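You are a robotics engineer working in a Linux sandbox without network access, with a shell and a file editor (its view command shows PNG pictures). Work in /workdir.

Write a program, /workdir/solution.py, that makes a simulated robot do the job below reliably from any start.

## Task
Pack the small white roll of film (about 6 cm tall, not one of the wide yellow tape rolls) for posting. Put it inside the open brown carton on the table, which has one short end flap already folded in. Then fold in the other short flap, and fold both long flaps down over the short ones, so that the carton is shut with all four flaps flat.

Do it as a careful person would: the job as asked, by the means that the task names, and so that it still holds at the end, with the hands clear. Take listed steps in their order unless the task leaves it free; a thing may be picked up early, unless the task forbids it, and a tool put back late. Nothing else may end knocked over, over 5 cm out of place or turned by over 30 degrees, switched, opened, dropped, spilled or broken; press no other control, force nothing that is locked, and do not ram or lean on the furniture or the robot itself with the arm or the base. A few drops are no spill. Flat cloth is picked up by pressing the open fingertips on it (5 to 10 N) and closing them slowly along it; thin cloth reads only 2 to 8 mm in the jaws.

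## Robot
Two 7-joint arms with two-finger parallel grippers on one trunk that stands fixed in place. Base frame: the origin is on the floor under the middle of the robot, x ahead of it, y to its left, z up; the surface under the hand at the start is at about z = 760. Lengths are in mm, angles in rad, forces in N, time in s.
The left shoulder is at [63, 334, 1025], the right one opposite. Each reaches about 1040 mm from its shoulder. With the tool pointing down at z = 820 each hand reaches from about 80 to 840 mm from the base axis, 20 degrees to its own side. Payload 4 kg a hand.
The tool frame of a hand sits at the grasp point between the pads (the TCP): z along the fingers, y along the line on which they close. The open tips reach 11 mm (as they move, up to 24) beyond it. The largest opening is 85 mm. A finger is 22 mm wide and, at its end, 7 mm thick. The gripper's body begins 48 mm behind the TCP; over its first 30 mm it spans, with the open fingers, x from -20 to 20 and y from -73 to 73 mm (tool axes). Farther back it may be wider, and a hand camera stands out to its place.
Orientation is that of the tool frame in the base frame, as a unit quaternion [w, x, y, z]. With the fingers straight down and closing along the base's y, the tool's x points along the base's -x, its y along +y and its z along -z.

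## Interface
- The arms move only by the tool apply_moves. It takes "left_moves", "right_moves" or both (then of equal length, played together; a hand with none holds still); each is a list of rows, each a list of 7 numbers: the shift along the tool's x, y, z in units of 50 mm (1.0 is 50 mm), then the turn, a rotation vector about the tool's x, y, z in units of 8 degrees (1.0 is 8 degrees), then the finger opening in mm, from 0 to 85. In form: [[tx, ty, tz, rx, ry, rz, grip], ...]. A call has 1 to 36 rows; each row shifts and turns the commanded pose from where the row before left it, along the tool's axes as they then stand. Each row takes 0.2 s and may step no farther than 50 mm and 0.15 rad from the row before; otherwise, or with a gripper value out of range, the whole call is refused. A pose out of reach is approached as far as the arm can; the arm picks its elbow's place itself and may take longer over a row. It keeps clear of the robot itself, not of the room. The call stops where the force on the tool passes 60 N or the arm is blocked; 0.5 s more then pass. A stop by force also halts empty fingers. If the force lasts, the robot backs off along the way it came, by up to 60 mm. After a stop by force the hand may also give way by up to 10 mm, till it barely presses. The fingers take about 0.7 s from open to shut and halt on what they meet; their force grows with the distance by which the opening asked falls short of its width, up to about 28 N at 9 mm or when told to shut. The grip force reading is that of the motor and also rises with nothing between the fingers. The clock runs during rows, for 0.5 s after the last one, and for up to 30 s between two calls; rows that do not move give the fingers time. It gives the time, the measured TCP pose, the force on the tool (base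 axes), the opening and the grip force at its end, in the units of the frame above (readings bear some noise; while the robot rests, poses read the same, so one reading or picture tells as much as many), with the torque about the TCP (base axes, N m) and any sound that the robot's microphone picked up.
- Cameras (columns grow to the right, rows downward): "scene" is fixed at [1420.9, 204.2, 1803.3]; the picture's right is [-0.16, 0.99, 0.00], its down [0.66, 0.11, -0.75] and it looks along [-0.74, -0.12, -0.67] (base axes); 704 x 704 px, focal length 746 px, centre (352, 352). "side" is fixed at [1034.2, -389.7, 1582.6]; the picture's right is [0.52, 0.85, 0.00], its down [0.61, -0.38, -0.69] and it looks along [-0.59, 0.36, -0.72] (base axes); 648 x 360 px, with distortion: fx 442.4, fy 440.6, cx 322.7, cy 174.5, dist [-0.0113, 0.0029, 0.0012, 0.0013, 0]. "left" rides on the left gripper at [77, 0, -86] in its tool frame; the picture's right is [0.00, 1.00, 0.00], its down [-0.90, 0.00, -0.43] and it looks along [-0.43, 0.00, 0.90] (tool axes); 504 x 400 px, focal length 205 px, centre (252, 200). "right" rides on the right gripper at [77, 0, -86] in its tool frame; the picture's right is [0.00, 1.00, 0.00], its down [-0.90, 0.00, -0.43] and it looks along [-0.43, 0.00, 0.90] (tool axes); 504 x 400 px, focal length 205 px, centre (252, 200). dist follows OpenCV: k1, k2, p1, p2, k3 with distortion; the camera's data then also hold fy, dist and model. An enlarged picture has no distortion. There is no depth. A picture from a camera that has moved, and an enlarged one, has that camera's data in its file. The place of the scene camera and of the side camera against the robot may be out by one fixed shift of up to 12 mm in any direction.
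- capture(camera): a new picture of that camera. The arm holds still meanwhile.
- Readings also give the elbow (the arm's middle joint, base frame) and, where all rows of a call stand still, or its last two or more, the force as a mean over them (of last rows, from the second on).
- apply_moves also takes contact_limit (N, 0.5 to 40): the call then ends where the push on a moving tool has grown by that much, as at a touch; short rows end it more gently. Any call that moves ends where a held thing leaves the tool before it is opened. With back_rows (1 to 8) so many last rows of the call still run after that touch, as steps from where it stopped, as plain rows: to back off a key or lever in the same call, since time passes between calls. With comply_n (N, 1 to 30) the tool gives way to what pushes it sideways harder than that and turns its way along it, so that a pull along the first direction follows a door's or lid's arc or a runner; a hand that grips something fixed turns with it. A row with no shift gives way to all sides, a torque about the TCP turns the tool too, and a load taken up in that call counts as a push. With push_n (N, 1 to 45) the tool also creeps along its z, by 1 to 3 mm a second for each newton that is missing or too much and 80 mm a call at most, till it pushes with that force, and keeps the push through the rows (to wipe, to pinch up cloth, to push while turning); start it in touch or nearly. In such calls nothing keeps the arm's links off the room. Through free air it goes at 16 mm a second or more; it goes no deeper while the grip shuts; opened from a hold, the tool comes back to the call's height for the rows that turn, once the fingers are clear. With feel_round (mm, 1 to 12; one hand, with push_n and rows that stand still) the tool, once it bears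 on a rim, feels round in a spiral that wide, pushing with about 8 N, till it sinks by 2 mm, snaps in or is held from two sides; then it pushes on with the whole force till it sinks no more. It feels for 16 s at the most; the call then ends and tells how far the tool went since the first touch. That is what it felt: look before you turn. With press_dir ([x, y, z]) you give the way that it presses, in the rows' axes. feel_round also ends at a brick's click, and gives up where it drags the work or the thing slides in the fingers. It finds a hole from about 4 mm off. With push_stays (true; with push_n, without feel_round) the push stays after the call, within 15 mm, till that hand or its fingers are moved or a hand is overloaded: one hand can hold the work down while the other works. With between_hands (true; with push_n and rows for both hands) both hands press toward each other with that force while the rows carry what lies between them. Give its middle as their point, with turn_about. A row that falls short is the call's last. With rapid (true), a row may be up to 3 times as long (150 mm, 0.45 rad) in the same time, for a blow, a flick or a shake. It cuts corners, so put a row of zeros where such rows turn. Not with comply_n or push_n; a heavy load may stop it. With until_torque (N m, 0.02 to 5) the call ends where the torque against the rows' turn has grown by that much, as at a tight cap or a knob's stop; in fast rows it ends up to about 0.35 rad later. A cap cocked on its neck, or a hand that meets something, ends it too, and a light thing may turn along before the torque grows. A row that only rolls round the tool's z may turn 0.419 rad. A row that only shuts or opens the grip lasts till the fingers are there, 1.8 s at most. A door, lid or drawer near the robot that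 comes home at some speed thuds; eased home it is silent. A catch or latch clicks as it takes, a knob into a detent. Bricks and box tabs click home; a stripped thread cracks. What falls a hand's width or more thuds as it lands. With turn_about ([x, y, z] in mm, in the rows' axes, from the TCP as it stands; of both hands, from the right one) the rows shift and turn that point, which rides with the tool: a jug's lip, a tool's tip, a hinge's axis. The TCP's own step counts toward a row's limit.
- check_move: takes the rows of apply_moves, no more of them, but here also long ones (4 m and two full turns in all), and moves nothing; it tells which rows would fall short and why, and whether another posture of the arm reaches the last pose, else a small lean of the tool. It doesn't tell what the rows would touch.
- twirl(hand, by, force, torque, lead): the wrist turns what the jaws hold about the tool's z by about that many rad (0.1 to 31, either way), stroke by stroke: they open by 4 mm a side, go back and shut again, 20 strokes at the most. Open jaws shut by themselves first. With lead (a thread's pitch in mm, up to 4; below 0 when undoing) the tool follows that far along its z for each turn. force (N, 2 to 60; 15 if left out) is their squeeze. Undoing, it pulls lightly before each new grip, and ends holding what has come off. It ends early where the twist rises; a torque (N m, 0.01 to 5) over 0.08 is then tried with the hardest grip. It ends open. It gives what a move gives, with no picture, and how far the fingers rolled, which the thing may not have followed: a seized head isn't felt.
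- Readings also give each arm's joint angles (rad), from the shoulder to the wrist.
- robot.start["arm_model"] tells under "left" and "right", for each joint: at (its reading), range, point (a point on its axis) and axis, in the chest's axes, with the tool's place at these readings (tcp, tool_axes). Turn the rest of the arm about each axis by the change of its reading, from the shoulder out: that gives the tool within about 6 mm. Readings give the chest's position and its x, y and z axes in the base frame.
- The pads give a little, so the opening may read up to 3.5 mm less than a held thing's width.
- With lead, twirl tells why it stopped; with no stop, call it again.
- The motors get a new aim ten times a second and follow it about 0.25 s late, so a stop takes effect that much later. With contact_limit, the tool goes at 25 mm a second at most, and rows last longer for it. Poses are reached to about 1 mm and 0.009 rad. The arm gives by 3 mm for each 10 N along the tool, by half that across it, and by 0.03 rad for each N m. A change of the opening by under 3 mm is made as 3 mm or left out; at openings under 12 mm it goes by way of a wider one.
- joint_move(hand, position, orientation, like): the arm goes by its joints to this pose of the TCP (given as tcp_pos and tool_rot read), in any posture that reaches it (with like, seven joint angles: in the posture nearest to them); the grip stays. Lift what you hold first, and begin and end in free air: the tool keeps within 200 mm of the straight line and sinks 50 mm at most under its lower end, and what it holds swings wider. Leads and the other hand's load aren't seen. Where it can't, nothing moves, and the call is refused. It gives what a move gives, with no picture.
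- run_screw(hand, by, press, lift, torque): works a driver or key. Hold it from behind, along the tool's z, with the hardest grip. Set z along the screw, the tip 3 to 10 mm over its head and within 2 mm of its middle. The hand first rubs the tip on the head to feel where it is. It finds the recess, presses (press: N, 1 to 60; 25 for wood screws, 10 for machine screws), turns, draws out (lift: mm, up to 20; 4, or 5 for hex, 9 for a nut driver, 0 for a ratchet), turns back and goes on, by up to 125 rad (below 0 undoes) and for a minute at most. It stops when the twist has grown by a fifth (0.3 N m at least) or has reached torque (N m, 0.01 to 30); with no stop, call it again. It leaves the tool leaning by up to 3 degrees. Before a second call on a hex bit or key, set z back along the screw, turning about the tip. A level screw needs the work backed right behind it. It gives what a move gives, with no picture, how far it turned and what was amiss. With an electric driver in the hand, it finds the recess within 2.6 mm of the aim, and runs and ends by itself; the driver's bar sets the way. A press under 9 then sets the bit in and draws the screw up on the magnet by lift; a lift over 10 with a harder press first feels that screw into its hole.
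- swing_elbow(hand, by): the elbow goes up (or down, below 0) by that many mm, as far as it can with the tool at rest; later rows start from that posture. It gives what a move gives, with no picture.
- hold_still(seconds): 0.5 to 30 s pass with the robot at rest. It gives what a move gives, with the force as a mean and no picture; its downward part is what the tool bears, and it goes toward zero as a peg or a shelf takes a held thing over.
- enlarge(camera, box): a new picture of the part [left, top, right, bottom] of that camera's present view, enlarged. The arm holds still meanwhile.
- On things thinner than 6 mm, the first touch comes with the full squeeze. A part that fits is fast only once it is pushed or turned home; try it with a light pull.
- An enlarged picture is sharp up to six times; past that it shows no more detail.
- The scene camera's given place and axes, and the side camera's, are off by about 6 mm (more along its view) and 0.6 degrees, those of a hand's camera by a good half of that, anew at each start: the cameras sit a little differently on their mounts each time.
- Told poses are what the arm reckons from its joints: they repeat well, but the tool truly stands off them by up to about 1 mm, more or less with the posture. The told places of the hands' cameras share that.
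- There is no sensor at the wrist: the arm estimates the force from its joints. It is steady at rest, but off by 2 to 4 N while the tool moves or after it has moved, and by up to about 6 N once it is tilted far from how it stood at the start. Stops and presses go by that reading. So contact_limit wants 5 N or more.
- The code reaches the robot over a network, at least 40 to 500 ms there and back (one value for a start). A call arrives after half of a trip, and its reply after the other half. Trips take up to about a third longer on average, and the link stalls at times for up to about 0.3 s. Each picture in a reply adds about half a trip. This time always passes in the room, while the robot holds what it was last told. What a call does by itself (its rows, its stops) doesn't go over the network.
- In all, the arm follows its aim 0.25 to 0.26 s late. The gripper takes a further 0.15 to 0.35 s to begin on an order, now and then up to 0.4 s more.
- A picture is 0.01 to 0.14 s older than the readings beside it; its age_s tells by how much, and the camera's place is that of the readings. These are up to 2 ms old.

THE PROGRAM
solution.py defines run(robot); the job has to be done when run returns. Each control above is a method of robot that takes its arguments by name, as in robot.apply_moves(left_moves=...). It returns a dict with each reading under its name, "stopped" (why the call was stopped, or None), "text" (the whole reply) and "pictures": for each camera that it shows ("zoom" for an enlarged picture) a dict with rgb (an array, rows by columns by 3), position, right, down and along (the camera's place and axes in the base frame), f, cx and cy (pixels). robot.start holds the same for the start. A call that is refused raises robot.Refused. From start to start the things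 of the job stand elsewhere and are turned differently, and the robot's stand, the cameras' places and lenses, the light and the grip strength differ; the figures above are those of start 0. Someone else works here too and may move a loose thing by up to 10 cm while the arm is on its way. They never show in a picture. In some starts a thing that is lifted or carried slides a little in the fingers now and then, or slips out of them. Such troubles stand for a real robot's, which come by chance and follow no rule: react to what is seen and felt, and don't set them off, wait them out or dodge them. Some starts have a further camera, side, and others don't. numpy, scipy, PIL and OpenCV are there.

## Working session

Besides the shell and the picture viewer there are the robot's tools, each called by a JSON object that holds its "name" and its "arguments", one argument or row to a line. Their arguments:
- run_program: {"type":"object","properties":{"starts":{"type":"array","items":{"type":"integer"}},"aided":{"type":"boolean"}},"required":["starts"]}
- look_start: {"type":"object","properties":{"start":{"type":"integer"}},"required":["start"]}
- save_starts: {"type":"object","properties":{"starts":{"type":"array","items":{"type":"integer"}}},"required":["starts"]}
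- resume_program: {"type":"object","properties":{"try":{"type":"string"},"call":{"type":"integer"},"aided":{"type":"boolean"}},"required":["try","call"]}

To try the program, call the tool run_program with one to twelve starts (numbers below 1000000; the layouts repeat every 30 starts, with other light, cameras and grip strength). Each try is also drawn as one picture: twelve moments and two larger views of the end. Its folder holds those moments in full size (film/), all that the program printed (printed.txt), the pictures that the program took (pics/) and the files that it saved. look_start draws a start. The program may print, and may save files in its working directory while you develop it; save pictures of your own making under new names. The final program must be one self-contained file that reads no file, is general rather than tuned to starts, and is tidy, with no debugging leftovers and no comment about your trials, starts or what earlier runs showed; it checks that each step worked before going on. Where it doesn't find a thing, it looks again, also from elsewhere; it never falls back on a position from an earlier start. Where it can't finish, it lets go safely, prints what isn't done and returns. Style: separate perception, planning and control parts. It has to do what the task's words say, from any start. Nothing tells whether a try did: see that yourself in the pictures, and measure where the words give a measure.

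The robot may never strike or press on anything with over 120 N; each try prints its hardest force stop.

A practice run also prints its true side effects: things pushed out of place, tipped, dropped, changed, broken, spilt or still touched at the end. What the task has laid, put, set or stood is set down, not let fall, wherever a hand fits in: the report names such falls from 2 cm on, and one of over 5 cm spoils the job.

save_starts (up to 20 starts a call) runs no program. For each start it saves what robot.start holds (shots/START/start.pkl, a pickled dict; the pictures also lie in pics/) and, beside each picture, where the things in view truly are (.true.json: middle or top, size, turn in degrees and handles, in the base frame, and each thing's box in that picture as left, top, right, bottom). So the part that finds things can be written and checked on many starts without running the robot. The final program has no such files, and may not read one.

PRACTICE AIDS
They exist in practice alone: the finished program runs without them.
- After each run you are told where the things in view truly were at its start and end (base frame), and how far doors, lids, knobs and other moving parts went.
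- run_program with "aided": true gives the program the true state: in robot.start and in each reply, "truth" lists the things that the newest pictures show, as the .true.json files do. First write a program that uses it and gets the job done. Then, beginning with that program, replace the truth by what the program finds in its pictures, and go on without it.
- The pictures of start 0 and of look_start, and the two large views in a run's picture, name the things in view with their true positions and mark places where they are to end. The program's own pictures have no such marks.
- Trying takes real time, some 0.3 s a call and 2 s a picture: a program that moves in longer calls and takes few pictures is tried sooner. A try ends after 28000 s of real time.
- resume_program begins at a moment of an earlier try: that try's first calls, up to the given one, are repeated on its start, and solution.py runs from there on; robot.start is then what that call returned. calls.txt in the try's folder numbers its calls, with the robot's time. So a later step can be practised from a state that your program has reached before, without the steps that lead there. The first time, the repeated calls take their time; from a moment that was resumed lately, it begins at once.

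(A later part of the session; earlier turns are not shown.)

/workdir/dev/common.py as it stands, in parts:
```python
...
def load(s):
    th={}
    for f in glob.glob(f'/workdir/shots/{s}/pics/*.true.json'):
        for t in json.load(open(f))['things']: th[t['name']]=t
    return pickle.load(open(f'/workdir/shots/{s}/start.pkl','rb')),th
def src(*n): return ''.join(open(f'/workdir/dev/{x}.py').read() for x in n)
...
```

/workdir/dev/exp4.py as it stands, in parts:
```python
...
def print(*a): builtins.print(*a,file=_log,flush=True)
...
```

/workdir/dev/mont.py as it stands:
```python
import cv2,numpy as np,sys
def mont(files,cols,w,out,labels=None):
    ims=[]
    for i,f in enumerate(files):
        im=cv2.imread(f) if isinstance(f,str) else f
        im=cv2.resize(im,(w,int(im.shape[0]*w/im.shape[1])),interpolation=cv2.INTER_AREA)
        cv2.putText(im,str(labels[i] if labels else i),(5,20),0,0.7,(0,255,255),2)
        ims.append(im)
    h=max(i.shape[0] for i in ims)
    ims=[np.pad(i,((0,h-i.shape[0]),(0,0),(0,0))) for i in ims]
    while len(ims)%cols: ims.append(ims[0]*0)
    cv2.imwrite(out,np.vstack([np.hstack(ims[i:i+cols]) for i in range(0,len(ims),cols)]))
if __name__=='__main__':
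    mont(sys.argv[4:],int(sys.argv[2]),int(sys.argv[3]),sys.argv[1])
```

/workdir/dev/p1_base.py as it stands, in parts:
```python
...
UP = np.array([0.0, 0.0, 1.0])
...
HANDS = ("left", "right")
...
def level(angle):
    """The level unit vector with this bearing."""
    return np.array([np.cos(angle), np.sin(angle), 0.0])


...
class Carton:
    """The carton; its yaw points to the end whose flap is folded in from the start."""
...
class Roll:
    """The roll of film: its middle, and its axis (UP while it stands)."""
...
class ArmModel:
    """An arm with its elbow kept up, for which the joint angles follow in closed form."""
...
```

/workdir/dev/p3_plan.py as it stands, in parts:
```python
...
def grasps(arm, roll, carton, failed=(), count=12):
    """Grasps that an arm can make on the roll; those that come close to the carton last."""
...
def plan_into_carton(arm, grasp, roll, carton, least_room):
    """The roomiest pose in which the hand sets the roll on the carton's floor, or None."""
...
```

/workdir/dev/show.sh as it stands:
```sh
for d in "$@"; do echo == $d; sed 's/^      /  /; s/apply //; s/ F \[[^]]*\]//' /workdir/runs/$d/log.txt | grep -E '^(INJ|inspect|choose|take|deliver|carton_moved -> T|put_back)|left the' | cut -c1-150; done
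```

{"name": "run_program", "arguments": {
  "starts": [95,2,0,16,17,20,22,29],
  "aided": true
}}

```text
start 95: the program ran to its end; ended at 370 s after 162 calls; force stops 0; side effects: none; picture: runs/026_start95/film.png
truly, at the start (base frame, mm): white film roll middle [828.0, 265.0, 792.0], turned -90.0 degrees; mailer carton middle [586.0, -319.0, 796.0], turned 72.0 degrees; mailer carton left flap middle [536.0, -471.0, 893.0], turned to 7.0 degrees (shut -90.0, open 60.0); mailer carton front flap middle [708.0, -359.0, 897.0], turned to 6.0 degrees (shut -90.0, open 60.0); mailer carton back flap middle [466.0, -280.0, 898.0], turned to 4.0 degrees (shut -90.0, open 60.0); dispatch pad middle [520.0, -20.0, 764.0], turned -94.0 degrees; amber parcel tape middle [468.0, 179.0, 782.0], turned -90.0 degrees; mailer carton right flap middle [614.0, -233.0, 832.0], turned to -90.0 degrees (shut -90.0, open 60.0); black divider board middle [622.0, 247.0, 835.0], turned -112.0 degrees; mat grip pack middle [613.0, 151.0, 776.0], turned -93.0 degrees
truly, at the end (base frame, mm): white film roll middle [584.0, -379.0, 794.0], turned -55.0 degrees; mailer carton middle [586.0, -320.0, 796.0], turned 72.0 degrees; mailer carton left flap middle [558.0, -407.0, 832.0], turned to -90.0 degrees (shut -90.0, open 60.0); mailer carton front flap middle [645.0, -339.0, 837.0], turned to -90.0 degrees (shut -90.0, open 60.0); mailer carton back flap middle [528.0, -302.0, 837.0], turned to -90.0 degrees (shut -90.0, open 60.0)
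truly, parts that move: mailer carton left flap turns from -90 (shut) to 60 (open) degrees: 7 at the start, -90 to 7 on the way, -90 at the end; mailer carton front flap turns from -90 (shut) to 60 (open) degrees: 6 at the start, -90 to 6.1 on the way, -90 at the end; mailer carton back flap turns from -90 (shut) to 60 (open) degrees: 4 at the start, -90 to 4 on the way, -90 at the end; mailer carton right flap turns from -90 (shut) to 60 (open) degrees: -90 at the start, -90 to -90 on the way, -90 at the end; stapler arm turns from 0 (shut) to 9 (open) degrees: -0 at the start, -0 to -0 on the way, -0 at the end
INJECT right 0.75 [ 512.  -76. 1057.]
The roll slipped out of the fingers; looking for it again.
The roll is packed and the carton is shut.

start 2: the program ran to its end; ended at 411 s after 158 calls; force stops 0; side effects: none; picture: runs/026_start2/film.png
truly, at the start (base frame, mm): white film roll middle [778.0, 315.0, 792.0], turned -90.0 degrees; mailer carton middle [517.0, -249.0, 796.0], turned 139.0 degrees; mailer carton left flap middle [638.0, -353.0, 893.0], turned to 7.0 degrees (shut -90.0, open 60.0); mailer carton front flap middle [601.0, -152.0, 897.0], turned to 6.0 degrees (shut -90.0, open 60.0); mailer carton back flap middle [434.0, -345.0, 898.0], turned to 4.0 degrees (shut -90.0, open 60.0); dispatch pad middle [470.0, 30.0, 764.0], turned -94.0 degrees; shipping label middle [605.0, 15.0, 761.0], its own corners [[564.0, -48.0, 761.0], [640.0, -52.0, 761.0], [646.0, 78.0, 761.0], [570.0, 82.0, 761.0]], 100% lying open; mat grip pack middle [563.0, 201.0, 776.0], turned -93.0 degrees; mailer carton right flap middle [448.0, -190.0, 832.0], turned to -90.0 degrees (shut -90.0, open 60.0); mat grip pack middle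 [559.0, 201.0, 768.0], turned -93.0 degrees; black divider board middle [572.0, 297.0, 835.0], turned -112.0 degrees; mat grip pack middle [561.0, 246.0, 776.0], turned -93.0 degrees; amber parcel tape middle [418.0, 229.0, 782.0], turned -90.0 degrees; mat grip pack middle [569.0, 245.0, 768.0], turned -93.0 degrees; black grip box middle [597.0, 267.0, 797.0], turned -93.0 degrees; orange crayon marker middle [659.0, 256.0, 774.0], turned 177.0 degrees
truly, at the end (base frame, mm): white film roll middle [565.0, -286.0, 794.0], turned 139.0 degrees; mailer carton middle [517.0, -249.0, 796.0], turned 139.0 degrees; mailer carton left flap middle [586.0, -309.0, 832.0], turned to -90.0 degrees (shut -90.0, open 60.0); mailer carton front flap middle [557.0, -203.0, 837.0], turned to -90.0 degrees (shut -90.0, open 60.0); mailer carton back flap middle [477.0, -296.0, 837.0], turned to -90.0 degrees (shut -90.0, open 60.0)
truly, parts that move: mailer carton left flap turns from -90 (shut) to 60 (open) degrees: 7 at the start, -90 to 7 on the way, -90 at the end; mailer carton front flap turns from -90 (shut) to 60 (open) degrees: 6 at the start, -90 to 6.1 on the way, -90 at the end; mailer carton back flap turns from -90 (shut) to 60 (open) degrees: 4 at the start, -90 to 4 on the way, -90 at the end; mailer carton right flap turns from -90 (shut) to 60 (open) degrees: -90 at the start, -90 to -90 on the way, -90 at the end; stapler arm turns from 0 (shut) to 9 (open) degrees: -0 at the start, -0 to -0 on the way, -0 at the end
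INJECT left 0.75 [780.  73. 917.]
The roll slipped out of the fingers; looking for it again.
The roll is packed and the carton is shut.

start 0: the program ran to its end; ended at 282 s after 129 calls; force stops 0; side effects: film roll was dropped, not set down; picture: runs/026_start0/film.png
truly, at the start (base frame, mm): white film roll middle [678.0, 415.0, 792.0], turned -90.0 degrees; mailer carton middle [407.0, -222.0, 796.0], turned 118.0 degrees; mailer carton left flap middle [483.0, -362.0, 893.0], turned to 7.0 degrees (shut -90.0, open 60.0); mailer carton front flap middle [520.0, -161.0, 897.0], turned to 6.0 degrees (shut -90.0, open 60.0); mailer carton back flap middle [296.0, -282.0, 898.0], turned to 4.0 degrees (shut -90.0, open 60.0); mailer carton right flap middle [364.0, -142.0, 832.0], turned to -90.0 degrees (shut -90.0, open 60.0); shipping label middle [505.0, 115.0, 761.0], its own corners [[464.0, 52.0, 761.0], [540.0, 48.0, 761.0], [546.0, 178.0, 761.0], [470.0, 182.0, 761.0]], 100% lying open; dispatch pad middle [370.0, 130.0, 764.0], turned -94.0 degrees
truly, at the end (base frame, mm): white film roll middle [427.0, -221.0, 795.0], turned -136.0 degrees; mailer carton middle [407.0, -222.0, 796.0], turned 119.0 degrees; mailer carton left flap middle [451.0, -302.0, 832.0], turned to -90.0 degrees (shut -90.0, open 60.0); mailer carton front flap middle [461.0, -193.0, 837.0], turned to -90.0 degrees (shut -90.0, open 60.0); mailer carton back flap middle [353.0, -251.0, 837.0], turned to -90.0 degrees (shut -90.0, open 60.0); yellow parcel tape middle [336.0, 434.0, 784.0], turned -90.0 degrees; white ballpoint pen middle [382.0, 491.0, 766.0], turned -93.0 degrees; black divider board middle [472.0, 397.0, 835.0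], turned -111.0 degrees
truly, parts that move: mailer carton left flap turns from -90 (shut) to 60 (open) degrees: 7 at the start, -90 to 7 on the way, -90 at the end; mailer carton front flap turns from -90 (shut) to 60 (open) degrees: 6 at the start, -90 to 6.1 on the way, -90 at the end; mailer carton back flap turns from -90 (shut) to 60 (open) degrees: 4 at the start, -90 to 4 on the way, -90 at the end; mailer carton right flap turns from -90 (shut) to 60 (open) degrees: -90 at the start, -90 to -90 on the way, -90 at the end; stapler arm turns from 0 (shut) to 9 (open) degrees: -0 at the start, -0 to -0 on the way, -0 at the end
INJECT left 0.75 [ 448. -226. 1042.]
The roll slipped out of the fingers; looking for it again.
The roll could not be set down as planned; putting it back.
The roll is packed and the carton is shut.

start 16: the program ran to its end; ended at 496 s after 242 calls; force stops 0; side effects: none; picture: runs/026_start16/film.png
truly, at the start (base frame, mm): white film roll middle [688.0, 394.0, 792.0], turned 90.0 degrees; mailer carton middle [538.0, -339.0, 796.0], turned -82.0 degrees; mailer carton left flap middle [514.0, -181.0, 893.0], turned to 7.0 degrees (shut -90.0, open 60.0); mailer carton front flap middle [411.0, -358.0, 897.0], turned to 6.0 degrees (shut -90.0, open 60.0); mailer carton back flap middle [663.0, -320.0, 898.0], turned to 4.0 degrees (shut -90.0, open 60.0); black divider board middle [472.0, 397.0, 835.0], turned -112.0 degrees; mat grip pack middle [470.0, 434.0, 776.0], turned -93.0 degrees; white ballpoint pen middle [533.0, 472.0, 766.0], turned -91.0 degrees; mat grip pack middle [471.0, 390.0, 776.0], turned -93.0 degrees; black grip box middle [497.0, 367.0, 797.0], turned -93.0 degrees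; mailer carton right flap middle [551.0, -429.0, 832.0], turned to -90.0 degrees (shut -90.0, open 60.0); small white box middle [627.0, 443.0, 774.0], turned -94.0 degrees; mat grip pack middle [461.0, 346.0, 776.0], turned -93.0 degrees; orange crayon marker middle [559.0, 356.0, 774.0], turned 177.0 degrees; white ballpoint pen middle [383.0, 491.0, 766.0], turned -93.0 degrees; mat grip pack middle [469.0, 345.0, 768.0], turned -93.0 degrees
truly, at the end (base frame, mm): white film roll middle [531.0, -270.0, 797.0], turned -94.0 degrees; mailer carton middle [538.0, -339.0, 796.0], turned -82.0 degrees; mailer carton left flap middle [525.0, -249.0, 832.0], turned to -90.0 degrees (shut -90.0, open 60.0); mailer carton front flap middle [477.0, -348.0, 837.0], turned to -90.0 degrees (shut -90.0, open 60.0); mailer carton back flap middle [599.0, -330.0, 837.0], turned to -90.0 degrees (shut -90.0, open 60.0); yellow parcel tape middle [336.0, 434.0, 784.0], turned -90.0 degrees; black divider board middle [472.0, 397.0, 835.0], turned -112.0 degrees
truly, parts that move: mailer carton left flap turns from -90 (shut) to 60 (open) degrees: 7 at the start, -90 to 7 on the way, -90 at the end; mailer carton front flap turns from -90 (shut) to 60 (open) degrees: 6 at the start, -90 to 6.1 on the way, -90 at the end; mailer carton back flap turns from -90 (shut) to 60 (open) degrees: 4 at the start, -90 to 4 on the way, -90 at the end; mailer carton right flap turns from -90 (shut) to 60 (open) degrees: -90 at the start, -90 to -90 on the way, -90 at the end; stapler arm turns from 0 (shut) to 9 (open) degrees: -0 at the start, -0 to -0 on the way, -0 at the end; parcel scale tare button slides from 0 (shut) to 2 (open) mm: -0 at the start, -0 to -0 on the way,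 -0 at the end
The roll slipped out of the fingers; looking for it again.
The roll slipped out of the fingers; looking for it again.
The roll slipped out of the fingers; looking for it again.
The roll slipped out of the fingers; looking for it again.
The roll is packed and the carton is shut.

start 17: the program ran to its end; ended at 305 s after 129 calls; force stops 0; side effects: none; picture: runs/026_start17/film.png
truly, at the start (base frame, mm): white film roll middle [678.0, 415.0, 792.0], turned -90.0 degrees; mailer carton middle [535.0, -356.0, 796.0], turned -100.0 degrees; mailer carton left flap middle [564.0, -199.0, 893.0], turned to 7.0 degrees (shut -90.0, open 60.0); mailer carton front flap middle [409.0, -333.0, 897.0], turned to 6.0 degrees (shut -90.0, open 60.0); mailer carton back flap middle [659.0, -379.0, 898.0], turned to 4.0 degrees (shut -90.0, open 60.0); mailer carton right flap middle [518.0, -446.0, 832.0], turned to -90.0 degrees (shut -90.0, open 60.0); shipping label middle [505.0, 115.0, 761.0], its own corners [[464.0, 52.0, 761.0], [540.0, 48.0, 761.0], [546.0, 178.0, 761.0], [470.0, 182.0, 761.0]], 100% lying open; dispatch pad middle [370.0, 130.0, 764.0], turned -94.0 degrees; used dark mailer middle [751.0, 189.0, 765.0], its own corners [[585.0, 90.0, 763.0], [910.0, 50.0, 760.0], [900.0, 285.0, 769.0], [610.0, 360.0, 761.0]], 100% lying open; mat grip pack middle [463.0, 301.0, 776.0], turned -93.0 degrees
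truly, at the end (base frame, mm): white film roll middle [528.0, -299.0, 795.0], turned -10.0 degrees; mailer carton middle [535.0, -356.0, 796.0], turned -100.0 degrees; mailer carton left flap middle [552.0, -267.0, 832.0], turned to -90.0 degrees (shut -90.0, open 60.0); mailer carton front flap middle [475.0, -345.0, 837.0], turned to -90.0 degrees (shut -90.0, open 60.0); mailer carton back flap middle [596.0, -367.0, 837.0], turned to -90.0 degrees (shut -90.0, open 60.0); yellow parcel tape middle [336.0, 434.0, 784.0], turned -90.0 degrees; black divider board middle [472.0, 397.0, 835.0], turned -112.0 degrees
truly, parts that move: mailer carton left flap turns from -90 (shut) to 60 (open) degrees: 7 at the start, -90 to 7 on the way, -90 at the end; mailer carton front flap turns from -90 (shut) to 60 (open) degrees: 6 at the start, -90 to 6.1 on the way, -90 at the end; mailer carton back flap turns from -90 (shut) to 60 (open) degrees: 4 at the start, -90 to 4 on the way, -90 at the end; mailer carton right flap turns from -90 (shut) to 60 (open) degrees: -90 at the start, -90 to -90 on the way, -90 at the end; stapler arm turns from 0 (shut) to 9 (open) degrees: -0 at the start, -0 to -0 on the way, -0 at the end; parcel scale tare button slides from 0 (shut) to 2 (open) mm: -0 at the start, -0 to -0 on the way, -0 at the end
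INJECT left 0.75 [655.  62. 918.]
The roll slipped out of the fingers; looking for it again.
The roll is packed and the carton is shut.

start 20: the program ran to its end; ended at 317 s after 127 calls; force stops 0; side effects: none; picture: runs/026_start20/film.png
truly, at the start (base frame, mm): white film roll middle [778.0, 215.0, 792.0], turned -90.0 degrees; mailer carton middle [490.0, -364.0, 796.0], turned 114.0 degrees; mailer carton left flap middle [554.0, -510.0, 893.0], turned to 7.0 degrees (shut -90.0, open 60.0); mailer carton front flap middle [608.0, -312.0, 897.0], turned to 6.0 degrees (shut -90.0, open 60.0); mailer carton back flap middle [374.0, -415.0, 898.0], turned to 4.0 degrees (shut -90.0, open 60.0); mailer carton right flap middle [453.0, -281.0, 832.0], turned to -90.0 degrees (shut -90.0, open 60.0); dispatch pad middle [470.0, -70.0, 764.0], turned -94.0 degrees; black divider board middle [572.0, 197.0, 835.0], turned -111.0 degrees; amber parcel tape middle [418.0, 129.0, 782.0], turned -90.0 degrees; mat grip pack middle [563.0, 101.0, 776.0], turned -93.0 degrees; mat grip pack middle [561.0, 146.0, 776.0], turned -93.0 degrees; shipping label middle [605.0, -85.0, 761.0], its own corners [[564.0, -148.0, 761.0], [640.0, -152.0, 761.0], [646.0, -22.0, 761.0], [570.0, -18.0, 761.0]], 100% lying open; mat grip pack middle [569.0, 145.0, 768.0], turned -93.0 degrees; black grip box middle [597.0, 167.0, 797.0], turned -93.0 degrees; mat grip pack middle [571.0, 190.0, 776.0], turned -93.0 degrees; yellow parcel tape middle [436.0, 234.0, 784.0], turned -90.0 degrees
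truly, at the end (base frame, mm): white film roll middle [484.0, -429.0, 794.0], turned 167.0 degrees; mailer carton middle [490.0, -364.0, 796.0], turned 114.0 degrees; mailer carton left flap middle [527.0, -447.0, 832.0], turned to -90.0 degrees (shut -90.0, open 60.0); mailer carton front flap middle [546.0, -339.0, 837.0], turned to -90.0 degrees (shut -90.0, open 60.0); mailer carton back flap middle [434.0, -389.0, 837.0], turned to -90.0 degrees (shut -90.0, open 60.0)
truly, parts that move: mailer carton left flap turns from -90 (shut) to 60 (open) degrees: 7 at the start, -90 to 7 on the way, -90 at the end; mailer carton front flap turns from -90 (shut) to 60 (open) degrees: 6 at the start, -90 to 6.1 on the way, -90 at the end; mailer carton back flap turns from -90 (shut) to 60 (open) degrees: 4 at the start, -90 to 4.1 on the way, -90 at the end; mailer carton right flap turns from -90 (shut) to 60 (open) degrees: -90 at the start, -90 to -90 on the way, -90 at the end
INJECT left 0.75 [596. -36. 918.]
The roll slipped out of the fingers; looking for it again.
The roll is packed and the carton is shut.

start 22: the program ran to its end; ended at 358 s after 160 calls; force stops 0; side effects: none; picture: runs/026_start22/film.png
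truly, at the start (base frame, mm): white film roll middle [805.0, 257.0, 792.0], turned -93.0 degrees; mailer carton middle [498.0, -329.0, 796.0], turned -70.0 degrees; mailer carton left flap middle [443.0, -179.0, 893.0], turned to 7.0 degrees (shut -90.0, open 60.0); mailer carton front flap middle [377.0, -373.0, 897.0], turned to 6.0 degrees (shut -90.0, open 60.0); mailer carton back flap middle [616.0, -286.0, 898.0], turned to 4.0 degrees (shut -90.0, open 60.0); black divider board middle [572.0, 247.0, 835.0], turned -112.0 degrees; white ballpoint pen middle [483.0, 341.0, 766.0], turned -93.0 degrees; yellow parcel tape middle [436.0, 284.0, 784.0], turned -90.0 degrees; mat grip pack middle [570.0, 284.0, 776.0], turned -93.0 degrees; white ballpoint pen middle [633.0, 322.0, 766.0], turned -91.0 degrees; mailer carton right flap middle [529.0, -415.0, 832.0], turned to -90.0 degrees (shut -90.0, open 60.0); mat grip pack middle [571.0, 240.0, 776.0], turned -93.0 degrees; grey doormat middle [669.0, 656.0, 775.0], its own corners [[284.0, 951.0, 730.0], [280.0, 433.0, 731.0], [1063.0, 376.0, 778.0], [1079.0, 861.0, 778.0]], 100% lying open; grey doormat middle [677.0, 652.0, 770.0], its own corners [[291.0, 948.0, 729.0], [285.0, 430.0, 729.0], [1069.0, 375.0, 773.0], [1086.0, 860.0, 773.0]], 100% lying open; black grip box middle [597.0, 217.0, 797.0], turned -93.0 degrees; mat grip pack middle [561.0, 196.0, 776.0], turned -93.0 degrees
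truly, at the end (base frame, mm): white film roll middle [475.0, -274.0, 797.0], turned 177.0 degrees; mailer carton middle [498.0, -329.0, 796.0], turned -70.0 degrees; mailer carton left flap middle [467.0, -244.0, 832.0], turned to -90.0 degrees (shut -90.0, open 60.0); mailer carton front flap middle [440.0, -350.0, 837.0], turned to -90.0 degrees (shut -90.0, open 60.0); mailer carton back flap middle [556.0, -308.0, 837.0], turned to -90.0 degrees (shut -90.0, open 60.0)
truly, parts that move: mailer carton left flap turns from -90 (shut) to 60 (open) degrees: 7 at the start, -90 to 7 on the way, -90 at the end; mailer carton front flap turns from -90 (shut) to 60 (open) degrees: 6 at the start, -90 to 6.1 on the way, -90 at the end; mailer carton back flap turns from -90 (shut) to 60 (open) degrees: 4 at the start, -90 to 4.1 on the way, -90 at the end; mailer carton right flap turns from -90 (shut) to 60 (open) degrees: -90 at the start, -90 to -90 on the way, -90 at the end
INJECT left 0.75 [762. 158. 917.]
The roll slipped out of the fingers; looking for it again.
The roll is packed and the carton is shut.

start 29: the program ran to its end; ended at 421 s after 122 calls; force stops 0; side effects: none; picture: runs/026_start29/film.png
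truly, at the start (base frame, mm): white film roll middle [728.0, 365.0, 792.0], turned -90.0 degrees; mailer carton middle [516.0, -258.0, 796.0], turned -170.0 degrees; mailer carton left flap middle [673.0, -229.0, 893.0], turned to 7.0 degrees (shut -90.0, open 60.0); mailer carton front flap middle [493.0, -132.0, 897.0], turned to 6.0 degrees (shut -90.0, open 60.0); mailer carton back flap middle [539.0, -382.0, 898.0], turned to 4.0 degrees (shut -90.0, open 60.0); mailer carton right flap middle [426.0, -274.0, 832.0], turned to -90.0 degrees (shut -90.0, open 60.0); shipping label middle [555.0, 65.0, 761.0], its own corners [[514.0, 2.0, 761.0], [590.0, -2.0, 761.0], [596.0, 128.0, 761.0], [520.0, 132.0, 761.0]], 100% lying open; dispatch pad middle [420.0, 80.0, 764.0], turned -94.0 degrees; mat grip pack middle [513.0, 251.0, 776.0], turned -93.0 degrees; black divider board middle [522.0, 347.0, 835.0], turned -111.0 degrees; mat grip pack middle [511.0, 296.0, 776.0], turned -93.0 degrees; mat grip pack middle [519.0, 295.0, 768.0], turned -93.0 degrees; black grip box middle [547.0, 317.0, 797.0], turned -93.0 degrees; orange crayon marker middle [609.0, 306.0, 774.0], turned 177.0 degrees; amber parcel tape middle [368.0, 279.0, 782.0], turned -90.0 degrees; mat grip pack middle [521.0, 340.0, 776.0], turned -93.0 degrees
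truly, at the end (base frame, mm): white film roll middle [632.0, 13.0, 788.0], turned 171.0 degrees; mailer carton middle [516.0, -258.0, 796.0], turned -170.0 degrees; mailer carton left flap middle [673.0, -229.0, 893.0], turned to 7.0 degrees (shut -90.0, open 60.0); mailer carton front flap middle [493.0, -132.0, 897.0], turned to 6.0 degrees (shut -90.0, open 60.0); mailer carton back flap middle [539.0, -382.0, 898.0], turned to 4.0 degrees (shut -90.0, open 60.0)
truly, parts that move: mailer carton left flap turns from -90 (shut) to 60 (open) degrees: 7 at the start, 7 to 7 on the way, 7 at the end; mailer carton front flap turns from -90 (shut) to 60 (open) degrees: 6 at the start, 6 to 6 on the way, 6 at the end; mailer carton back flap turns from -90 (shut) to 60 (open) degrees: 4 at the start, 4 to 4 on the way, 4 at the end; mailer carton right flap turns from -90 (shut) to 60 (open) degrees: -90 at the start, -90 to -90 on the way, -90 at the end
INJECT right 0.75 [ 523.   -1. 1043.]
The roll slipped out of the fingers; looking for it again.
Stopped: the roll could not be brought into the carton. Not done: put the roll into the carton; fold the second short flap; fold the first long flap; fold the second long flap.
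```

```bash
cd /workdir; f(){ sed 's/^      /  /; s/apply //; s/ F \[[^]]*\]//' runs/$1/log.txt; }; echo ==29; f 026_start29 | sed -n '/INJECT/,$p' | grep -v -E '^  [0-9]+ (joint )?[0-9.]+ (left|right)' | cut -c1-220; echo ==16; f 026_start16 | grep -E -B3 'left the' | cut -c1-170;  sh dev/show.sh 026_start16
```

```text
==29
INJECT right 0.04148392966542005 0.75 [ 523.   -1. 1043.]
deliver -> False (0.3s)
  66 pic scene 20 ([532.0, -34.0, 789.0], 90, 129.0)
  67 pic side 21 ([532.0, -34.0, 789.0], 90, 129.0)
  70 pic right 22 ([532.0, -34.0, 789.0], 90, 129.0)
measure_carton -> Carton(523,-248,190,[-90.   6.   6.   6.]) (1.3s)
locate_carton -> None (1.4s)
  73 pic right 23 ([532.0, -34.0, 789.0], 90, 129.0)
search_roll -> [[0.54, Roll[526.2 -21.9 788.7]L43], [0.46, Roll[477.5  56.8 863.7]L86], [0.45, Roll[540.4 -28.4 826.7]L40], [0.42, Roll[528.6  40.6 863.7]L83]] (1.4s)
  75 pic right 24 ([532.0, -34.0, 789.0], 90, 129.0)
search_roll -> [[0.65, Roll[533.3 -27.1 788.7]L40], [0.51, Roll[506.  -27.6 826.7]L40], [0.45, Roll[437.3  53.  863.7]L85], [0.40, Roll[453.2  58.5 826.7]L86]] (1.1s)
best_of_pair -> [0.59, Roll[530.8 -26.9 792.4]L40] (0.6s)
inspect -> [0.59, Roll[530.8 -26.9 792.4]L40] (3.2s)
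find_roll -> Roll[530.8 -26.9 792.4]L40 (3.2s)
  78 pic right 25 ([532.0, -34.0, 789.0], 90, 129.0)
bare_spots -> [[770. -60. 760.], [790. -80. 760.], [745. -45. 760.], [750. -80. 760.]] (0.1s)
choose_grasp -> [right, Pose[531. -27. 793.]lean14, [630.  15. 760.]] (26.3s)
  82 pic right 26 ([532.0, -34.0, 789.0], 90, 129.0)
track_roll -> Roll[534.8 -22.7 799.2]L38 (0.2s)
  84 pic right 27 ([532.0, -34.0, 789.0], 90, 129.0)
track_roll -> Roll[529.5 -27.8 788.2]L40 (0.2s)
close_in -> Roll[529.5 -27.8 788.2]L40 (0.4s)
take -> Roll[529.5 -27.8 789.7]L40 (0.4s)
set_down -> True (0.0s)
deliver -> True (0.1s)
  101 pic left 28 ([632.0, 13.0, 788.0], 90, 171.0)
search_roll -> [[0.58, Roll[653.8  15.6 788.7]L82], [0.50, Roll[648.9  18.6 826.7]L81], [0.40, Roll[622.5  15.6 826.7]L83], [0.39, Roll[573.4  44.7 863.7]L83]] (2.7s)
  103 pic left 29 ([632.0, 13.0, 788.0], 90, 171.0)
search_roll -> [[0.59, Roll[630.9  17.1 788.7]L79], [0.42, Roll[558.3 102.2 788.7]L171], [0.42, Roll[475.1  82.6 788.7]L87], [0.41, Roll[492.8 100.  826.7]L86]] (2.1s)
best_of_pair -> [0.55, Roll[630.1  18.2 790.3]L81] (0.9s)
inspect -> [0.55, Roll[630.1  18.2 790.3]L81] (5.8s)
find_roll -> Roll[630.1  18.2 790.3]L81 (5.8s)
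  108 pic right 30 ([632.0, 13.0, 788.0], 90, 171.0)
bare_spots -> [[530. -30. 760.], [500. -25. 760.], [775. -65. 760.], [755. -45. 760.]] (0.1s)
  110 pic right 31 ([632.0, 13.0, 788.0], 90, 171.0)
bare_spots -> [[810. -90. 760.], [785. -75. 760.], [810. -60. 760.], [ 785. -105.  760.]] (0.1s)
  113 pic left 32 ([632.0, 13.0, 788.0], 90, 171.0)
bare_spots -> [[420.  85. 760.], [450. -25. 760.], [480. -20. 760.], [420. -20. 760.]] (0.1s)
  116 pic right 33 ([632.0, 13.0, 788.0], 90, 171.0)
bare_spots -> [[525. -30. 760.], [495. -25. 760.], [775. -65. 760.], [755. -45. 760.]] (0.1s)
  118 pic right 34 ([632.0, 13.0, 788.0], 90, 171.0)
bare_spots -> [[800. -80. 760.], [770. -75. 760.], [ 820. -100.  760.], [815. -55. 760.]] (0.1s)
  121 pic left 35 ([632.0, 13.0, 788.0], 90, 171.0)
bare_spots -> [[420.  85. 760.], [445. -25. 760.], [395. 100. 760.], [415. -25. 760.]] (0.1s)
choose_grasp -> None (140.1s)
==16
close_in -> Roll[688.9 395.5 795.8]S (0.4s)
  30 67.9 left [688.7, 395.1, 807.9] w 57.6 39.7 ([688.0, 395.0, 792.0], 0)  
take -> Roll[688.9 395.5 792. ]S (0.4s)
  31 69.6 left [689.5, 395.4, 908.3] w 40.0 0.0 ([689.0, 391.0, 792.0], 0) stopped in row 6 (left hand): the held thing left the tool; the comman 
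--
close_in -> Roll[689.7 392.8 795.6]S (0.5s)
  60 124.3 left [690.2, 392.9, 808.0] w 57.6 39.5 ([689.0, 393.0, 792.0], 0)  
take -> Roll[689.7 392.8 792. ]S (0.5s)
  61 126.0 left [689.3, 393.2, 918.2] w 40.4 0.1 ([689.0, 387.0, 792.0], 0) stopped in row 6 (left hand): the held thing left the tool; the comman 
--
close_in -> Roll[688.6 388.3 795.1]S (0.4s)
  90 182.7 left [688.9, 388.5, 807.7] w 57.6 39.7 ([689.0, 389.0, 792.0], 0)  
take -> Roll[688.6 388.3 792. ]S (0.4s)
  91 184.2 left [688.7, 388.2, 903.0] w 40.4 0.1 ([688.0, 387.0, 792.0], 0) stopped in row 6 (left hand): the held thing left the tool; the comman 
--
  147 293.8 right [527.7, -24.2, 808.0] w 57.2 39.3 ([522.0, -27.0, 791.0], 0)  
take -> Roll[527.7 -24.8 792. ]S (0.6s)
  148 296.9 right [527.9, -23.5, 1042.6] w 57.2 39.5 ([523.0, -27.0, 1026.0], 0)  
  149 298.1 right [529.9, -95.2, 1043.7] w 40.0 0.1 ([524.0, 22.0, 792.0], 3) stopped in row 4 (right hand): the held thing left the tool; the comma ['heard: thud']
== 026_start16
inspect -> [0.78, Roll[688.6 395.7 796.2]S] (2.1s)
choose_grasp -> [left, Pose[689. 396. 807.]lean0, [525. -30. 760.]] (0.4s)
take -> Roll[688.9 395.5 792. ]S (0.4s)
  31 69.6 left [689.5, 395.4, 908.3] w 40.0 0.0 ([689.0, 391.0, 792.0], 0) stopped in row 6 (left hand): the held thing left the tool; the comman 
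deliver -> False (0.0s)
inspect -> [0.79, Roll[689.5 393.2 795. ]S] (2.3s)
choose_grasp -> [left, Pose[690. 393. 807.]lean0, [525. -30. 760.]] (0.4s)
take -> Roll[689.7 392.8 792. ]S (0.5s)
  61 126.0 left [689.3, 393.2, 918.2] w 40.4 0.1 ([689.0, 387.0, 792.0], 0) stopped in row 6 (left hand): the held thing left the tool; the comman 
deliver -> False (0.0s)
inspect -> [0.81, Roll[689.3 388.8 794.4]S] (2.5s)
choose_grasp -> [left, Pose[689. 389. 807.]lean8, [590. -35. 760.]] (0.4s)
take -> Roll[688.6 388.3 792. ]S (0.4s)
  91 184.2 left [688.7, 388.2, 903.0] w 40.4 0.1 ([688.0, 387.0, 792.0], 0) stopped in row 6 (left hand): the held thing left the tool; the comman 
deliver -> False (0.0s)
inspect -> [0.78, Roll[688.3 388.8 795.6]S] (2.9s)
choose_grasp -> [left, Pose[688. 389. 807.]lean0, [525. -30. 760.]] (0.6s)
take -> Roll[688.2 387.9 792. ]S (0.6s)
deliver -> True (0.0s)
inspect -> [0.71, Roll[526.2 -24.9 793.5]S] (4.7s)
choose_grasp -> [right, Pose[526. -25. 807.]lean0, None] (0.4s)
take -> Roll[527.7 -24.8 792. ]S (0.6s)
  149 298.1 right [529.9, -95.2, 1043.7] w 40.0 0.1 ([524.0, 22.0, 792.0], 3) stopped in row 4 (right hand): the held thing left the tool; the comma [
deliver -> False (0.3s)
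inspect -> [0.66, Roll[527.   27.7 794. ]S] (5.5s)
choose_grasp -> [right, Pose[527.  28. 807.]lean0, None] (0.4s)
take -> Roll[527.3  26.8 792. ]S (0.6s)
deliver -> True (0.4s)
inspect -> [0.64, Roll[ 534.8 -266.6  801. ]S] (1.7s)
```

```bash
cd /workdir; f(){ sed 's/^      /  /; s/apply //' runs/$1/log.txt; }; f 026_start0 | sed -n '/INJECT/,/plan_fold/p' | cut -c1-200
```

```text
INJECT left 0.8989589148355186 0.75 [ 448. -226. 1042.]
deliver -> False (0.2s)
  33 76.4 left [447.2, -226.1, 1080.0] w 40.5 0.2 F [0.4, 1.4, -1.6] ([429.0, -218.0, 795.0], 90)  
  34 joint 81.7 left [283.7, 612.0, 1179.8] w 40.5 0.1 F [1.2, 0.0, 0.7] ([429.0, -218.0, 795.0], 90)  
  35 pic scene 14 ([429.0, -218.0, 795.0], 90, -129.0)
  36 pic side 15 ([429.0, -218.0, 795.0], 90, -129.0)
  37 joint 85.3 right [359.3, -237.1, 1148.3] w 85.3 0.0 F [0.8, -0.6, -0.7] ([429.0, -218.0, 795.0], 90)  
  38 pic right 16 ([429.0, -218.0, 795.0], 90, -129.0)
measure_carton -> Carton(408,-223,118,[-90.   6.   4.   6.]) (1.0s)
locate_carton -> None (1.1s)
  39 joint 87.9 right [399.0, -239.0, 1080.0] w 85.3 0.2 F [0.1, -1.0, -0.6] ([429.0, -218.0, 795.0], 90)  
  40 89.0 right [398.7, -238.5, 1006.1] w 85.3 0.0 F [0.2, -2.2, 0.0] ([429.0, -218.0, 795.0], 90)  
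  41 pic right 17 ([429.0, -218.0, 795.0], 90, -129.0)
search_roll -> [[0.77, Roll[ 428.5 -216.1  788.7]L142], [0.46, Roll[ 426.  -218.2  826.7]L141]] (0.2s)
  42 91.2 right [445.0, -386.5, 1005.1] w 85.3 0.1 F [-0.1, -0.2, -1.0] ([429.0, -218.0, 795.0], 90)  
  43 pic right 18 ([429.0, -218.0, 795.0], 90, -129.0)
search_roll -> [[0.59, Roll[ 427.6 -212.7  788.7]L141], [0.29, Roll[ 432.8 -231.1  826.7]L143], [0.24, Roll[ 578.1 -346.4  863.7]L27], [0.21, Roll[ 569.7 -372.4  788.7]L37]] (0.4s)
best_of_pair -> [0.76, Roll[ 428.8 -216.4  796. ]L141] (0.4s)
inspect -> [0.76, Roll[ 428.8 -216.4  796. ]L141] (1.0s)
find_roll -> Roll[ 428.8 -216.4  796. ]L141 (1.0s)
choose_grasp -> [right, Pose[ 429. -216.  798.]lean8, None] (1.2s)
  44 94.5 right [444.6, -386.7, 1080.6] w 85.3 0.1 F [0.9, -0.4, -2.0] ([429.0, -218.0, 795.0], 90)  
  45 joint 99.5 right [428.7, -216.6, 1080.0] w 85.3 0.1 F [1.7, -1.0, -1.0] ([429.0, -218.0, 795.0], 90)  
  46 100.9 right [428.8, -216.7, 967.7] w 85.3 0.1 F [0.6, -1.1, -0.4] ([429.0, -218.0, 795.0], 90)  
  47 102.0 right [428.7, -216.7, 968.2] w 85.3 0.0 F [0.7, -1.5, -0.2] ([429.0, -218.0, 795.0], 90)  
  48 pic right 19 ([429.0, -218.0, 795.0], 90, -129.0)
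track_roll -> Roll[ 428.5 -220.2  789.6]L142 (0.1s)
  49 107.2 right [428.7, -220.0, 862.4] w 85.3 0.0 F [2.3, -0.3, -1.2] ([429.0, -218.0, 795.0], 90)  
  50 pic right 20 ([429.0, -218.0, 795.0], 90, -129.0)
track_roll -> Roll[ 428.  -219.4  792.7]L142 (0.2s)
  51 108.5 right [428.6, -220.0, 852.9] w 85.3 0.0 F [0.9, -1.6, -0.1] ([429.0, -218.0, 795.0], 90)  
  52 111.4 right [427.8, -220.1, 797.5] w 85.3 0.0 F [1.2, -0.1, -0.1] ([429.0, -218.0, 795.0], 90)  
close_in -> Roll[ 428.  -219.4  792.7]L142 (0.4s)
  53 113.2 right [427.5, -219.8, 797.7] w 58.5 27.6 F [1.2, 0.4, 0.4] ([428.0, -220.0, 795.0], 90)  
take -> Roll[ 428.  -219.4  794.7]L142 (0.4s)
  54 115.0 right [427.0, -219.7, 922.2] w 58.5 28.1 F [1.2, -0.1, -1.8] ([427.0, -220.0, 919.0], 90)  
  55 116.4 right [456.2, -246.7, 923.3] w 58.5 28.2 F [0.1, 0.2, -1.9] ([456.0, -247.0, 920.0], 90)  
  56 117.8 right [454.8, -259.7, 922.0] w 58.5 27.8 F [0.4, -0.8, -1.7] ([455.0, -260.0, 919.0], 90)  
  57 pic right 21 ([455.0, -260.0, 919.0], 90, 180.0)
carton_moved -> True (0.1s)
  58 118.7 right [455.7, -259.0, 922.5] w 58.5 28.0 F [0.1, -0.7, -1.4] ([456.0, -259.0, 920.0], 90)  
  59 120.1 right [455.7, -246.3, 922.4] w 58.5 27.7 F [-1.2, -1.4, -1.3] ([456.0, -247.0, 920.0], 90)  
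  60 121.4 right [427.1, -219.6, 923.2] w 58.1 27.6 F [1.0, -0.5, -1.3] ([427.0, -220.0, 920.0], 90)  
  61 122.8 right [427.2, -220.2, 853.1] w 58.1 27.5 F [2.5, -0.6, -0.4] ([427.0, -220.0, 850.0], 89)  
  62 127.6 right [427.3, -219.7, 797.9] w 58.1 27.9 F [-0.3, -0.6, 0.9] ([428.0, -220.0, 795.0], 90) stopped in row 21 (right hand): the force on the tool changed by as mu 
  63 128.8 right [427.3, -219.7, 797.9] w 58.1 28.3 F [0.0, -1.0, 0.7] ([428.0, -220.0, 795.0], 90) stopped in row 3 (right hand): the force on the tool changed by as muc 
  64 130.0 right [427.3, -219.7, 797.9] w 58.1 27.4 F [0.0, -1.0, 0.6] ([428.0, -220.0, 795.0], 90)  
  65 131.7 right [427.4, -219.7, 797.9] w 76.5 0.1 F [0.2, -0.8, 0.5] ([426.0, -221.0, 795.0], 90)  
  66 133.3 right [427.5, -220.0, 868.2] w 76.5 0.1 F [0.4, -0.2, -0.4] ([426.0, -221.0, 795.0], 90)  
set_down -> True (0.0s)
put_back -> None (0.0s)
deliver -> False (0.3s)
  67 135.6 right [427.2, -219.4, 1080.1] w 76.5 0.1 F [0.4, -0.4, -0.4] ([426.0, -221.0, 795.0], 90)  
  68 joint 142.3 right [283.9, -612.2, 1179.8] w 76.5 0.1 F [1.1, 0.9, -0.8] ([426.0, -221.0, 795.0], 90)  
  69 pic scene 22 ([426.0, -221.0, 795.0], 90, -136.0)
  70 pic side 23 ([426.0, -221.0, 795.0], 90, -136.0)
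  71 joint 146.2 right [359.4, -237.4, 1148.3] w 76.5 0.1 F [0.2, -0.6, -0.9] ([426.0, -221.0, 795.0], 90)  
  72 147.8 right [359.4, -237.5, 1148.3] w 85.3 0.1 F [0.0, -0.7, -1.0] ([426.0, -221.0, 795.0], 90)  
  73 pic right 24 ([426.0, -221.0, 795.0], 90, -136.0)
measure_carton -> Carton(408,-223,118,[-90.   6.   4.   6.]) (1.3s)
locate_carton -> None (1.4s)
  74 joint 150.6 right [379.1, -234.3, 1079.9] w 85.3 0.1 F [-0.3, 0.7, -1.0] ([426.0, -221.0, 795.0], 90)  
  75 151.7 right [379.8, -234.4, 1005.8] w 85.3 0.1 F [0.5, -1.7, -1.7] ([426.0, -221.0, 795.0], 90)  
  76 pic right 25 ([426.0, -221.0, 795.0], 90, -136.0)
search_roll -> [[0.77, Roll[ 426.2 -219.6  788.7]L134], [0.51, Roll[ 421.7 -220.   826.7]L133], [0.22, Roll[346.  -62.6 863.7]L29]] (0.2s)
  77 154.6 right [497.2, -354.2, 1007.3] w 85.3 0.1 F [0.6, -1.0, -1.0] ([426.0, -221.0, 795.0], 90)  
  78 pic right 26 ([426.0, -221.0, 795.0], 90, -136.0)
search_roll -> [[0.63, Roll[ 424.7 -217.2  788.7]L133], [0.36, Roll[ 435.5 -230.4  826.7]L135], [0.23, Roll[ 562.3 -373.   863.7]L42], [0.20, Roll[ 566.5 -357.   863.7]L28]] (0.3s)
best_of_pair -> [0.75, Roll[ 426.5 -219.6  795.5]L134] (0.3s)
inspect -> [0.75, Roll[ 426.5 -219.6  795.5]L134] (1.0s)
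find_roll -> Roll[ 426.5 -219.6  795.5]L134 (1.0s)
choose_grasp -> None (1.7s)
  79 158.2 right [496.6, -354.0, 1079.7] w 85.3 0.0 F [0.0, -0.9, -1.8] ([426.0, -221.0, 795.0], 90)  
  80 joint 162.0 right [284.4, -611.7, 1179.5] w 85.3 0.1 F [0.3, 0.4, 1.4] ([426.0, -221.0, 795.0], 90)  
  81 pic scene 27 ([426.0, -221.0, 795.0], 90, -136.0)
  82 pic side 28 ([426.0, -221.0, 795.0], 90, -136.0)
  83 joint 166.0 right [359.6, -236.6, 1147.5] w 85.3 0.0 F [0.9, 0.4, -1.9] ([426.0, -221.0, 795.0], 90)  
  84 pic right 29 ([426.0, -221.0, 795.0], 90, -136.0)
measure_carton -> Carton(408,-223,118,[-90.   6.   4.   6.]) (1.0s)
locate_carton -> None (1.1s)
plan_fold -> [Pose[ 515. -422.  958.]lean0, Pose[ 491. -378.  958.]lean0, Pose[ 484. -365.  959.]lean0, Pose[ 477. -352.  958.]lean0] (0.0s)
```

```bash
cd /workdir/dev; head -20 t17.py; cat > t23.py <<'EOF'
from common import *
G={};exec(src('p1_base','p2_view','p2b_carton','p2c_roll','p3_plan','p4_ctl'),G);globals().update(G)
np.set_printoptions(precision=1,suppress=True,linewidth=200)
if __name__=='__main__':
    st,th=load(29);arms={h:ArmModel(st['arm_model'][h],st['chest position']) for h in HANDS}
    C=Carton(523,-248,np.radians(190));R=Roll(np.array([630.1,18.2,789.7]),level(np.radians(81)))
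    for h in HANDS:
        for g in grasps(arms[h],R,C,count=40):
            rooms=[r for r in(20,15,10,5) if plan_into_carton(arms[h],g,R,C,r)]
            print(h,round(np.degrees(g.lean)),g.axes[:,0].round(2)*10,g.axes[:,2].round(2)*10,rooms[:1])
    R=Roll(np.array([630.1,18.2,792]),UP)
    for g in grasps(arms['right'],R,C,count=12):
        print('standing',round(np.degrees(g.lean)),[r for r in(35,30,25,20,15,10,5) if plan_into_carton(arms['right'],g,R,C,r)][:1])
EOF
python t23.py
```

```text
from common import *
G={};exec(src('p1_base','p2_view','p2b_carton','p2c_roll','p3_plan'),G);globals().update({k:v for k,v in G.items() if not k.startswith('__')})
np.set_printoptions(precision=2,suppress=True,linewidth=200)
def pv(run,n,cam='right',w=85):
    b=f'/workdir/runs/{run}/pics/{n}_{cam}'
    p=json.load(open(b+'.json'));p['rgb']=cv2.imread(b+'.png')[...,::-1].copy()
    return mkview(dict(pic=p,cam=cam,width=w,tag=''),G)
def f(r): return None if r is None else f"{r.centre.round(1)}{'S' if r.stands else 'L%d'%(np.degrees(bearing(r.axis))%180)}"
def parts(v,r,slack=1.2):
    s=RollSketches(v,r.centre[None],r.axis[None],slack);o=s.outline()
    whole,*p=s.edge_fit(o,[slice(None),slice(0,13),slice(13,17),slice(17,30),slice(30,34)])
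    inner=0.8*o[:,::2]+0.2*o.mean(axis=1,keepdims=True);free=sample(v.free,inner);pale=(sample(v.pale,inner)*free).sum(axis=1)/np.maximum(free.sum(axis=1),8)
    return f"m {s.match()[0]:.2f} whole {whole[0]:.2f} parts {np.array(p).ravel()} end {s.end_cue()[0]:.2f} side {s.side_cue()[0]:.2f} endon {s.end_on[0,0]:.2f} pale {pale[0]:.2f}"
if __name__=='__main__':
    R='018_start114';C=Carton(677,-464,np.radians(11));T=Roll(np.array([775,-183,789.]),level(np.radians(-22)))
    V={n:pv(R,n) for n in['053','055','061','064','068','075','077','083','085','090','096','098']}
    for n,v in V.items():
        m,r=fit_roll([v],T,reach=3);print(n,f(r),parts(v,r))
    for a,b,pt in(('053','055',[700,-170,0]),('075','077',[775,-183,0]),('096','098',[775,-183,0])):
        fits=search_roll(V[a],np.array(pt,float),160,feet=TABLE_Z+np.array([0,38,75]),count=3)
left 0 [ 9.9 -1.6  0. ] [  0.   0. -10.] []
left 8 [ 9.8 -1.5  1.4] [ 1.4 -0.2 -9.9] []
left 16 [ 9.5 -1.5  2.8] [ 2.7 -0.4 -9.6] []
left 24 [ 9.  -1.4  4.1] [ 4.  -0.6 -9.1] []
left 8 [-1.5 -9.8  1.4] [-0.2 -1.4 -9.9] []
left 0 [1.6 9.9 0. ] [  0.   0. -10.] []
left 0 [ 9.3 -3.7  0. ] [  0.   0. -10.] []
left 16 [-1.5 -9.5  2.8] [-0.4 -2.7 -9.6] []
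left 8 [1.5 9.8 1.4] [ 0.2  1.4 -9.9] []
left 8 [ 9.2 -3.6  1.4] [ 1.3 -0.5 -9.9] []
left 24 [-1.4 -9.   4.1] [-0.6 -4.  -9.1] []
left 0 [10.   0.6  0. ] [  0.   0. -10.] []
left 16 [-1.9 -9.7  1.3] [ 2.2 -1.8 -9.6] []
left 16 [ 8.9 -3.5  2.8] [ 2.6 -1.  -9.6] []
left 32 [-1.3 -8.4  5.3] [-0.8 -5.2 -8.5] [10]
left 8 [9.9 0.6 1.4] [ 1.4  0.1 -9.9] []
left 14 [1.6 9.9 0. ] [ 2.4 -0.4 -9.7] []
left 21 [-2.2 -9.4  2.7] [ 1.9 -3.1 -9.3] []
left 24 [ 8.5 -3.4  4.1] [ 3.8 -1.5 -9.1] []
left 40 [-1.2 -7.6  6.4] [-1.  -6.3 -7.7] [10]
left 16 [9.6 0.6 2.8] [ 2.8  0.2 -9.6] []
left 8 [ 0.6 -9.9  1.4] [ 0.1 -1.4 -9.9] []
left 16 [1.2 9.8 1.3] [ 2.6  1.  -9.6] []
left 28 [-2.4 -8.9  3.9] [ 1.6 -4.4 -8.9] []
left 0 [3.7 9.3 0. ] [  0.   0. -10.] []
left 48 [-1.  -6.6  7.4] [-1.2 -7.3 -6.7] []
left 24 [9.1 0.6 4.1] [ 4.1  0.3 -9.1] []
left 16 [ 0.6 -9.6  2.8] [ 0.2 -2.8 -9.6] []
left 8 [-3.6 -9.2  1.4] [-0.5 -1.3 -9.9] []
left 21 [0.8 9.6 2.7] [ 2.8  2.4 -9.3] []
left 35 [-2.6 -8.2  5.1] [ 1.2 -5.6 -8.2] [5]
left 35 [-0.  -8.6  5.1] [-2.9 -4.9 -8.2] [15]
left 8 [3.6 9.2 1.4] [ 0.5  1.3 -9.9] []
left 0 [-0.6 10.   0. ] [  0.   0. -10.] []
left 56 [-0.9 -5.5  8.3] [-1.3 -8.2 -5.6] []
left 32 [8.5 0.5 5.3] [ 5.3  0.3 -8.5] [10]
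left 24 [ 0.6 -9.1  4.1] [ 0.3 -4.1 -9.1] []
left 16 [-3.5 -8.9  2.8] [-1.  -2.6 -9.6] []
left 42 [-2.8 -7.3  6.2] [ 0.9 -6.6 -7.4] []
left 42 [ 0.4 -7.8  6.2] [-2.9 -6.1 -7.4] [10]
right 0 [ 9.9 -1.6  0. ] [  0.   0. -10.] [15]
right 0 [1.6 9.9 0. ] [  0.   0. -10.] [15]
right 8 [ 9.8 -1.5  1.4] [ 1.4 -0.2 -9.9] [15]
right 8 [1.5 9.8 1.4] [ 0.2  1.4 -9.9] [15]
right 16 [ 9.5 -1.5  2.8] [ 2.7 -0.4 -9.6] [15]
right 24 [ 9.  -1.4  4.1] [ 4.  -0.6 -9.1] [10]
right 14 [1.6 9.9 0. ] [ 2.4 -0.4 -9.7] [15]
right 32 [ 8.4 -1.3  5.3] [ 5.2 -0.8 -8.5] [15]
right 16 [1.2 9.8 1.3] [ 2.6  1.  -9.6] [15]
right 0 [10.   0.6  0. ] [  0.   0. -10.] [15]
right 0 [-9.9  1.6  0. ] [  0.   0. -10.] [15]
right 0 [3.7 9.3 0. ] [  0.   0. -10.] [15]
right 40 [ 7.6 -1.2  6.4] [ 6.3 -1.  -7.7] []
right 21 [0.8 9.6 2.7] [ 2.8  2.4 -9.3] [15]
right 8 [9.9 0.6 1.4] [ 1.4  0.1 -9.9] [15]
right 0 [ 9.3 -3.7  0. ] [  0.   0. -10.] [15]
right 8 [3.6 9.2 1.4] [ 0.5  1.3 -9.9] [15]
right 0 [-0.6 10.   0. ] [  0.   0. -10.] [15]
right 48 [ 6.6 -1.   7.4] [ 7.3 -1.2 -6.7] []
right 16 [9.6 0.6 2.8] [ 2.8  0.2 -9.6] [15]
right 8 [ 9.2 -3.6  1.4] [ 1.3 -0.5 -9.9] [15]
right 8 [-0.6  9.9  1.4] [-0.1  1.4 -9.9] [15]
right 24 [9.1 0.6 4.1] [ 4.1  0.3 -9.1] [10]
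right 14 [3.7 9.3 0. ] [ 2.3 -0.9 -9.7] [15]
right 16 [ 8.9 -3.5  2.8] [ 2.6 -1.  -9.6] [15]
right 16 [-1.9 -9.7  1.3] [ 2.2 -1.8 -9.6] [15]
right 32 [8.5 0.5 5.3] [ 5.3  0.3 -8.5] [15]
right 16 [3.3 9.3 1.3] [ 2.8  0.4 -9.6] [15]
right 24 [ 8.5 -3.4  4.1] [ 3.8 -1.5 -9.1] [10]
right 14 [-0.6 10.  -0. ] [ 2.5  0.2 -9.7] [15]
right 0 [-9.3  3.7  0. ] [  0.   0. -10.] [15]
right 21 [-2.2 -9.4  2.7] [ 1.9 -3.1 -9.3] [15]
right 16 [ 1.9  9.7 -1.3] [ 2.2 -1.8 -9.6] [10]
right 40 [7.6 0.5 6.4] [ 6.4  0.4 -7.7] []
right 21 [2.9 9.2 2.7] [ 3.2  1.7 -9.3] [15]
right 32 [ 7.9 -3.1  5.3] [ 4.9 -2.  -8.5] [15]
right 16 [-1.   9.9  1.3] [ 2.4  1.5 -9.6] [15]
right 0 [-10.   -0.6   0. ] [  0.   0. -10.] [15]
right 21 [ 2.2  9.4 -2.7] [ 1.9 -3.1 -9.3] [5]
right 40 [ 7.1 -2.8  6.4] [ 6.  -2.4 -7.7] []
standing 8 [30]
standing 8 [30]
standing 8 [30]
standing 16 [30]
standing 8 [30]
standing 8 [30]
standing 16 [30]
standing 8 [30]
standing 8 [30]
standing 16 [30]
standing 8 [30]
standing 8 [30]
```

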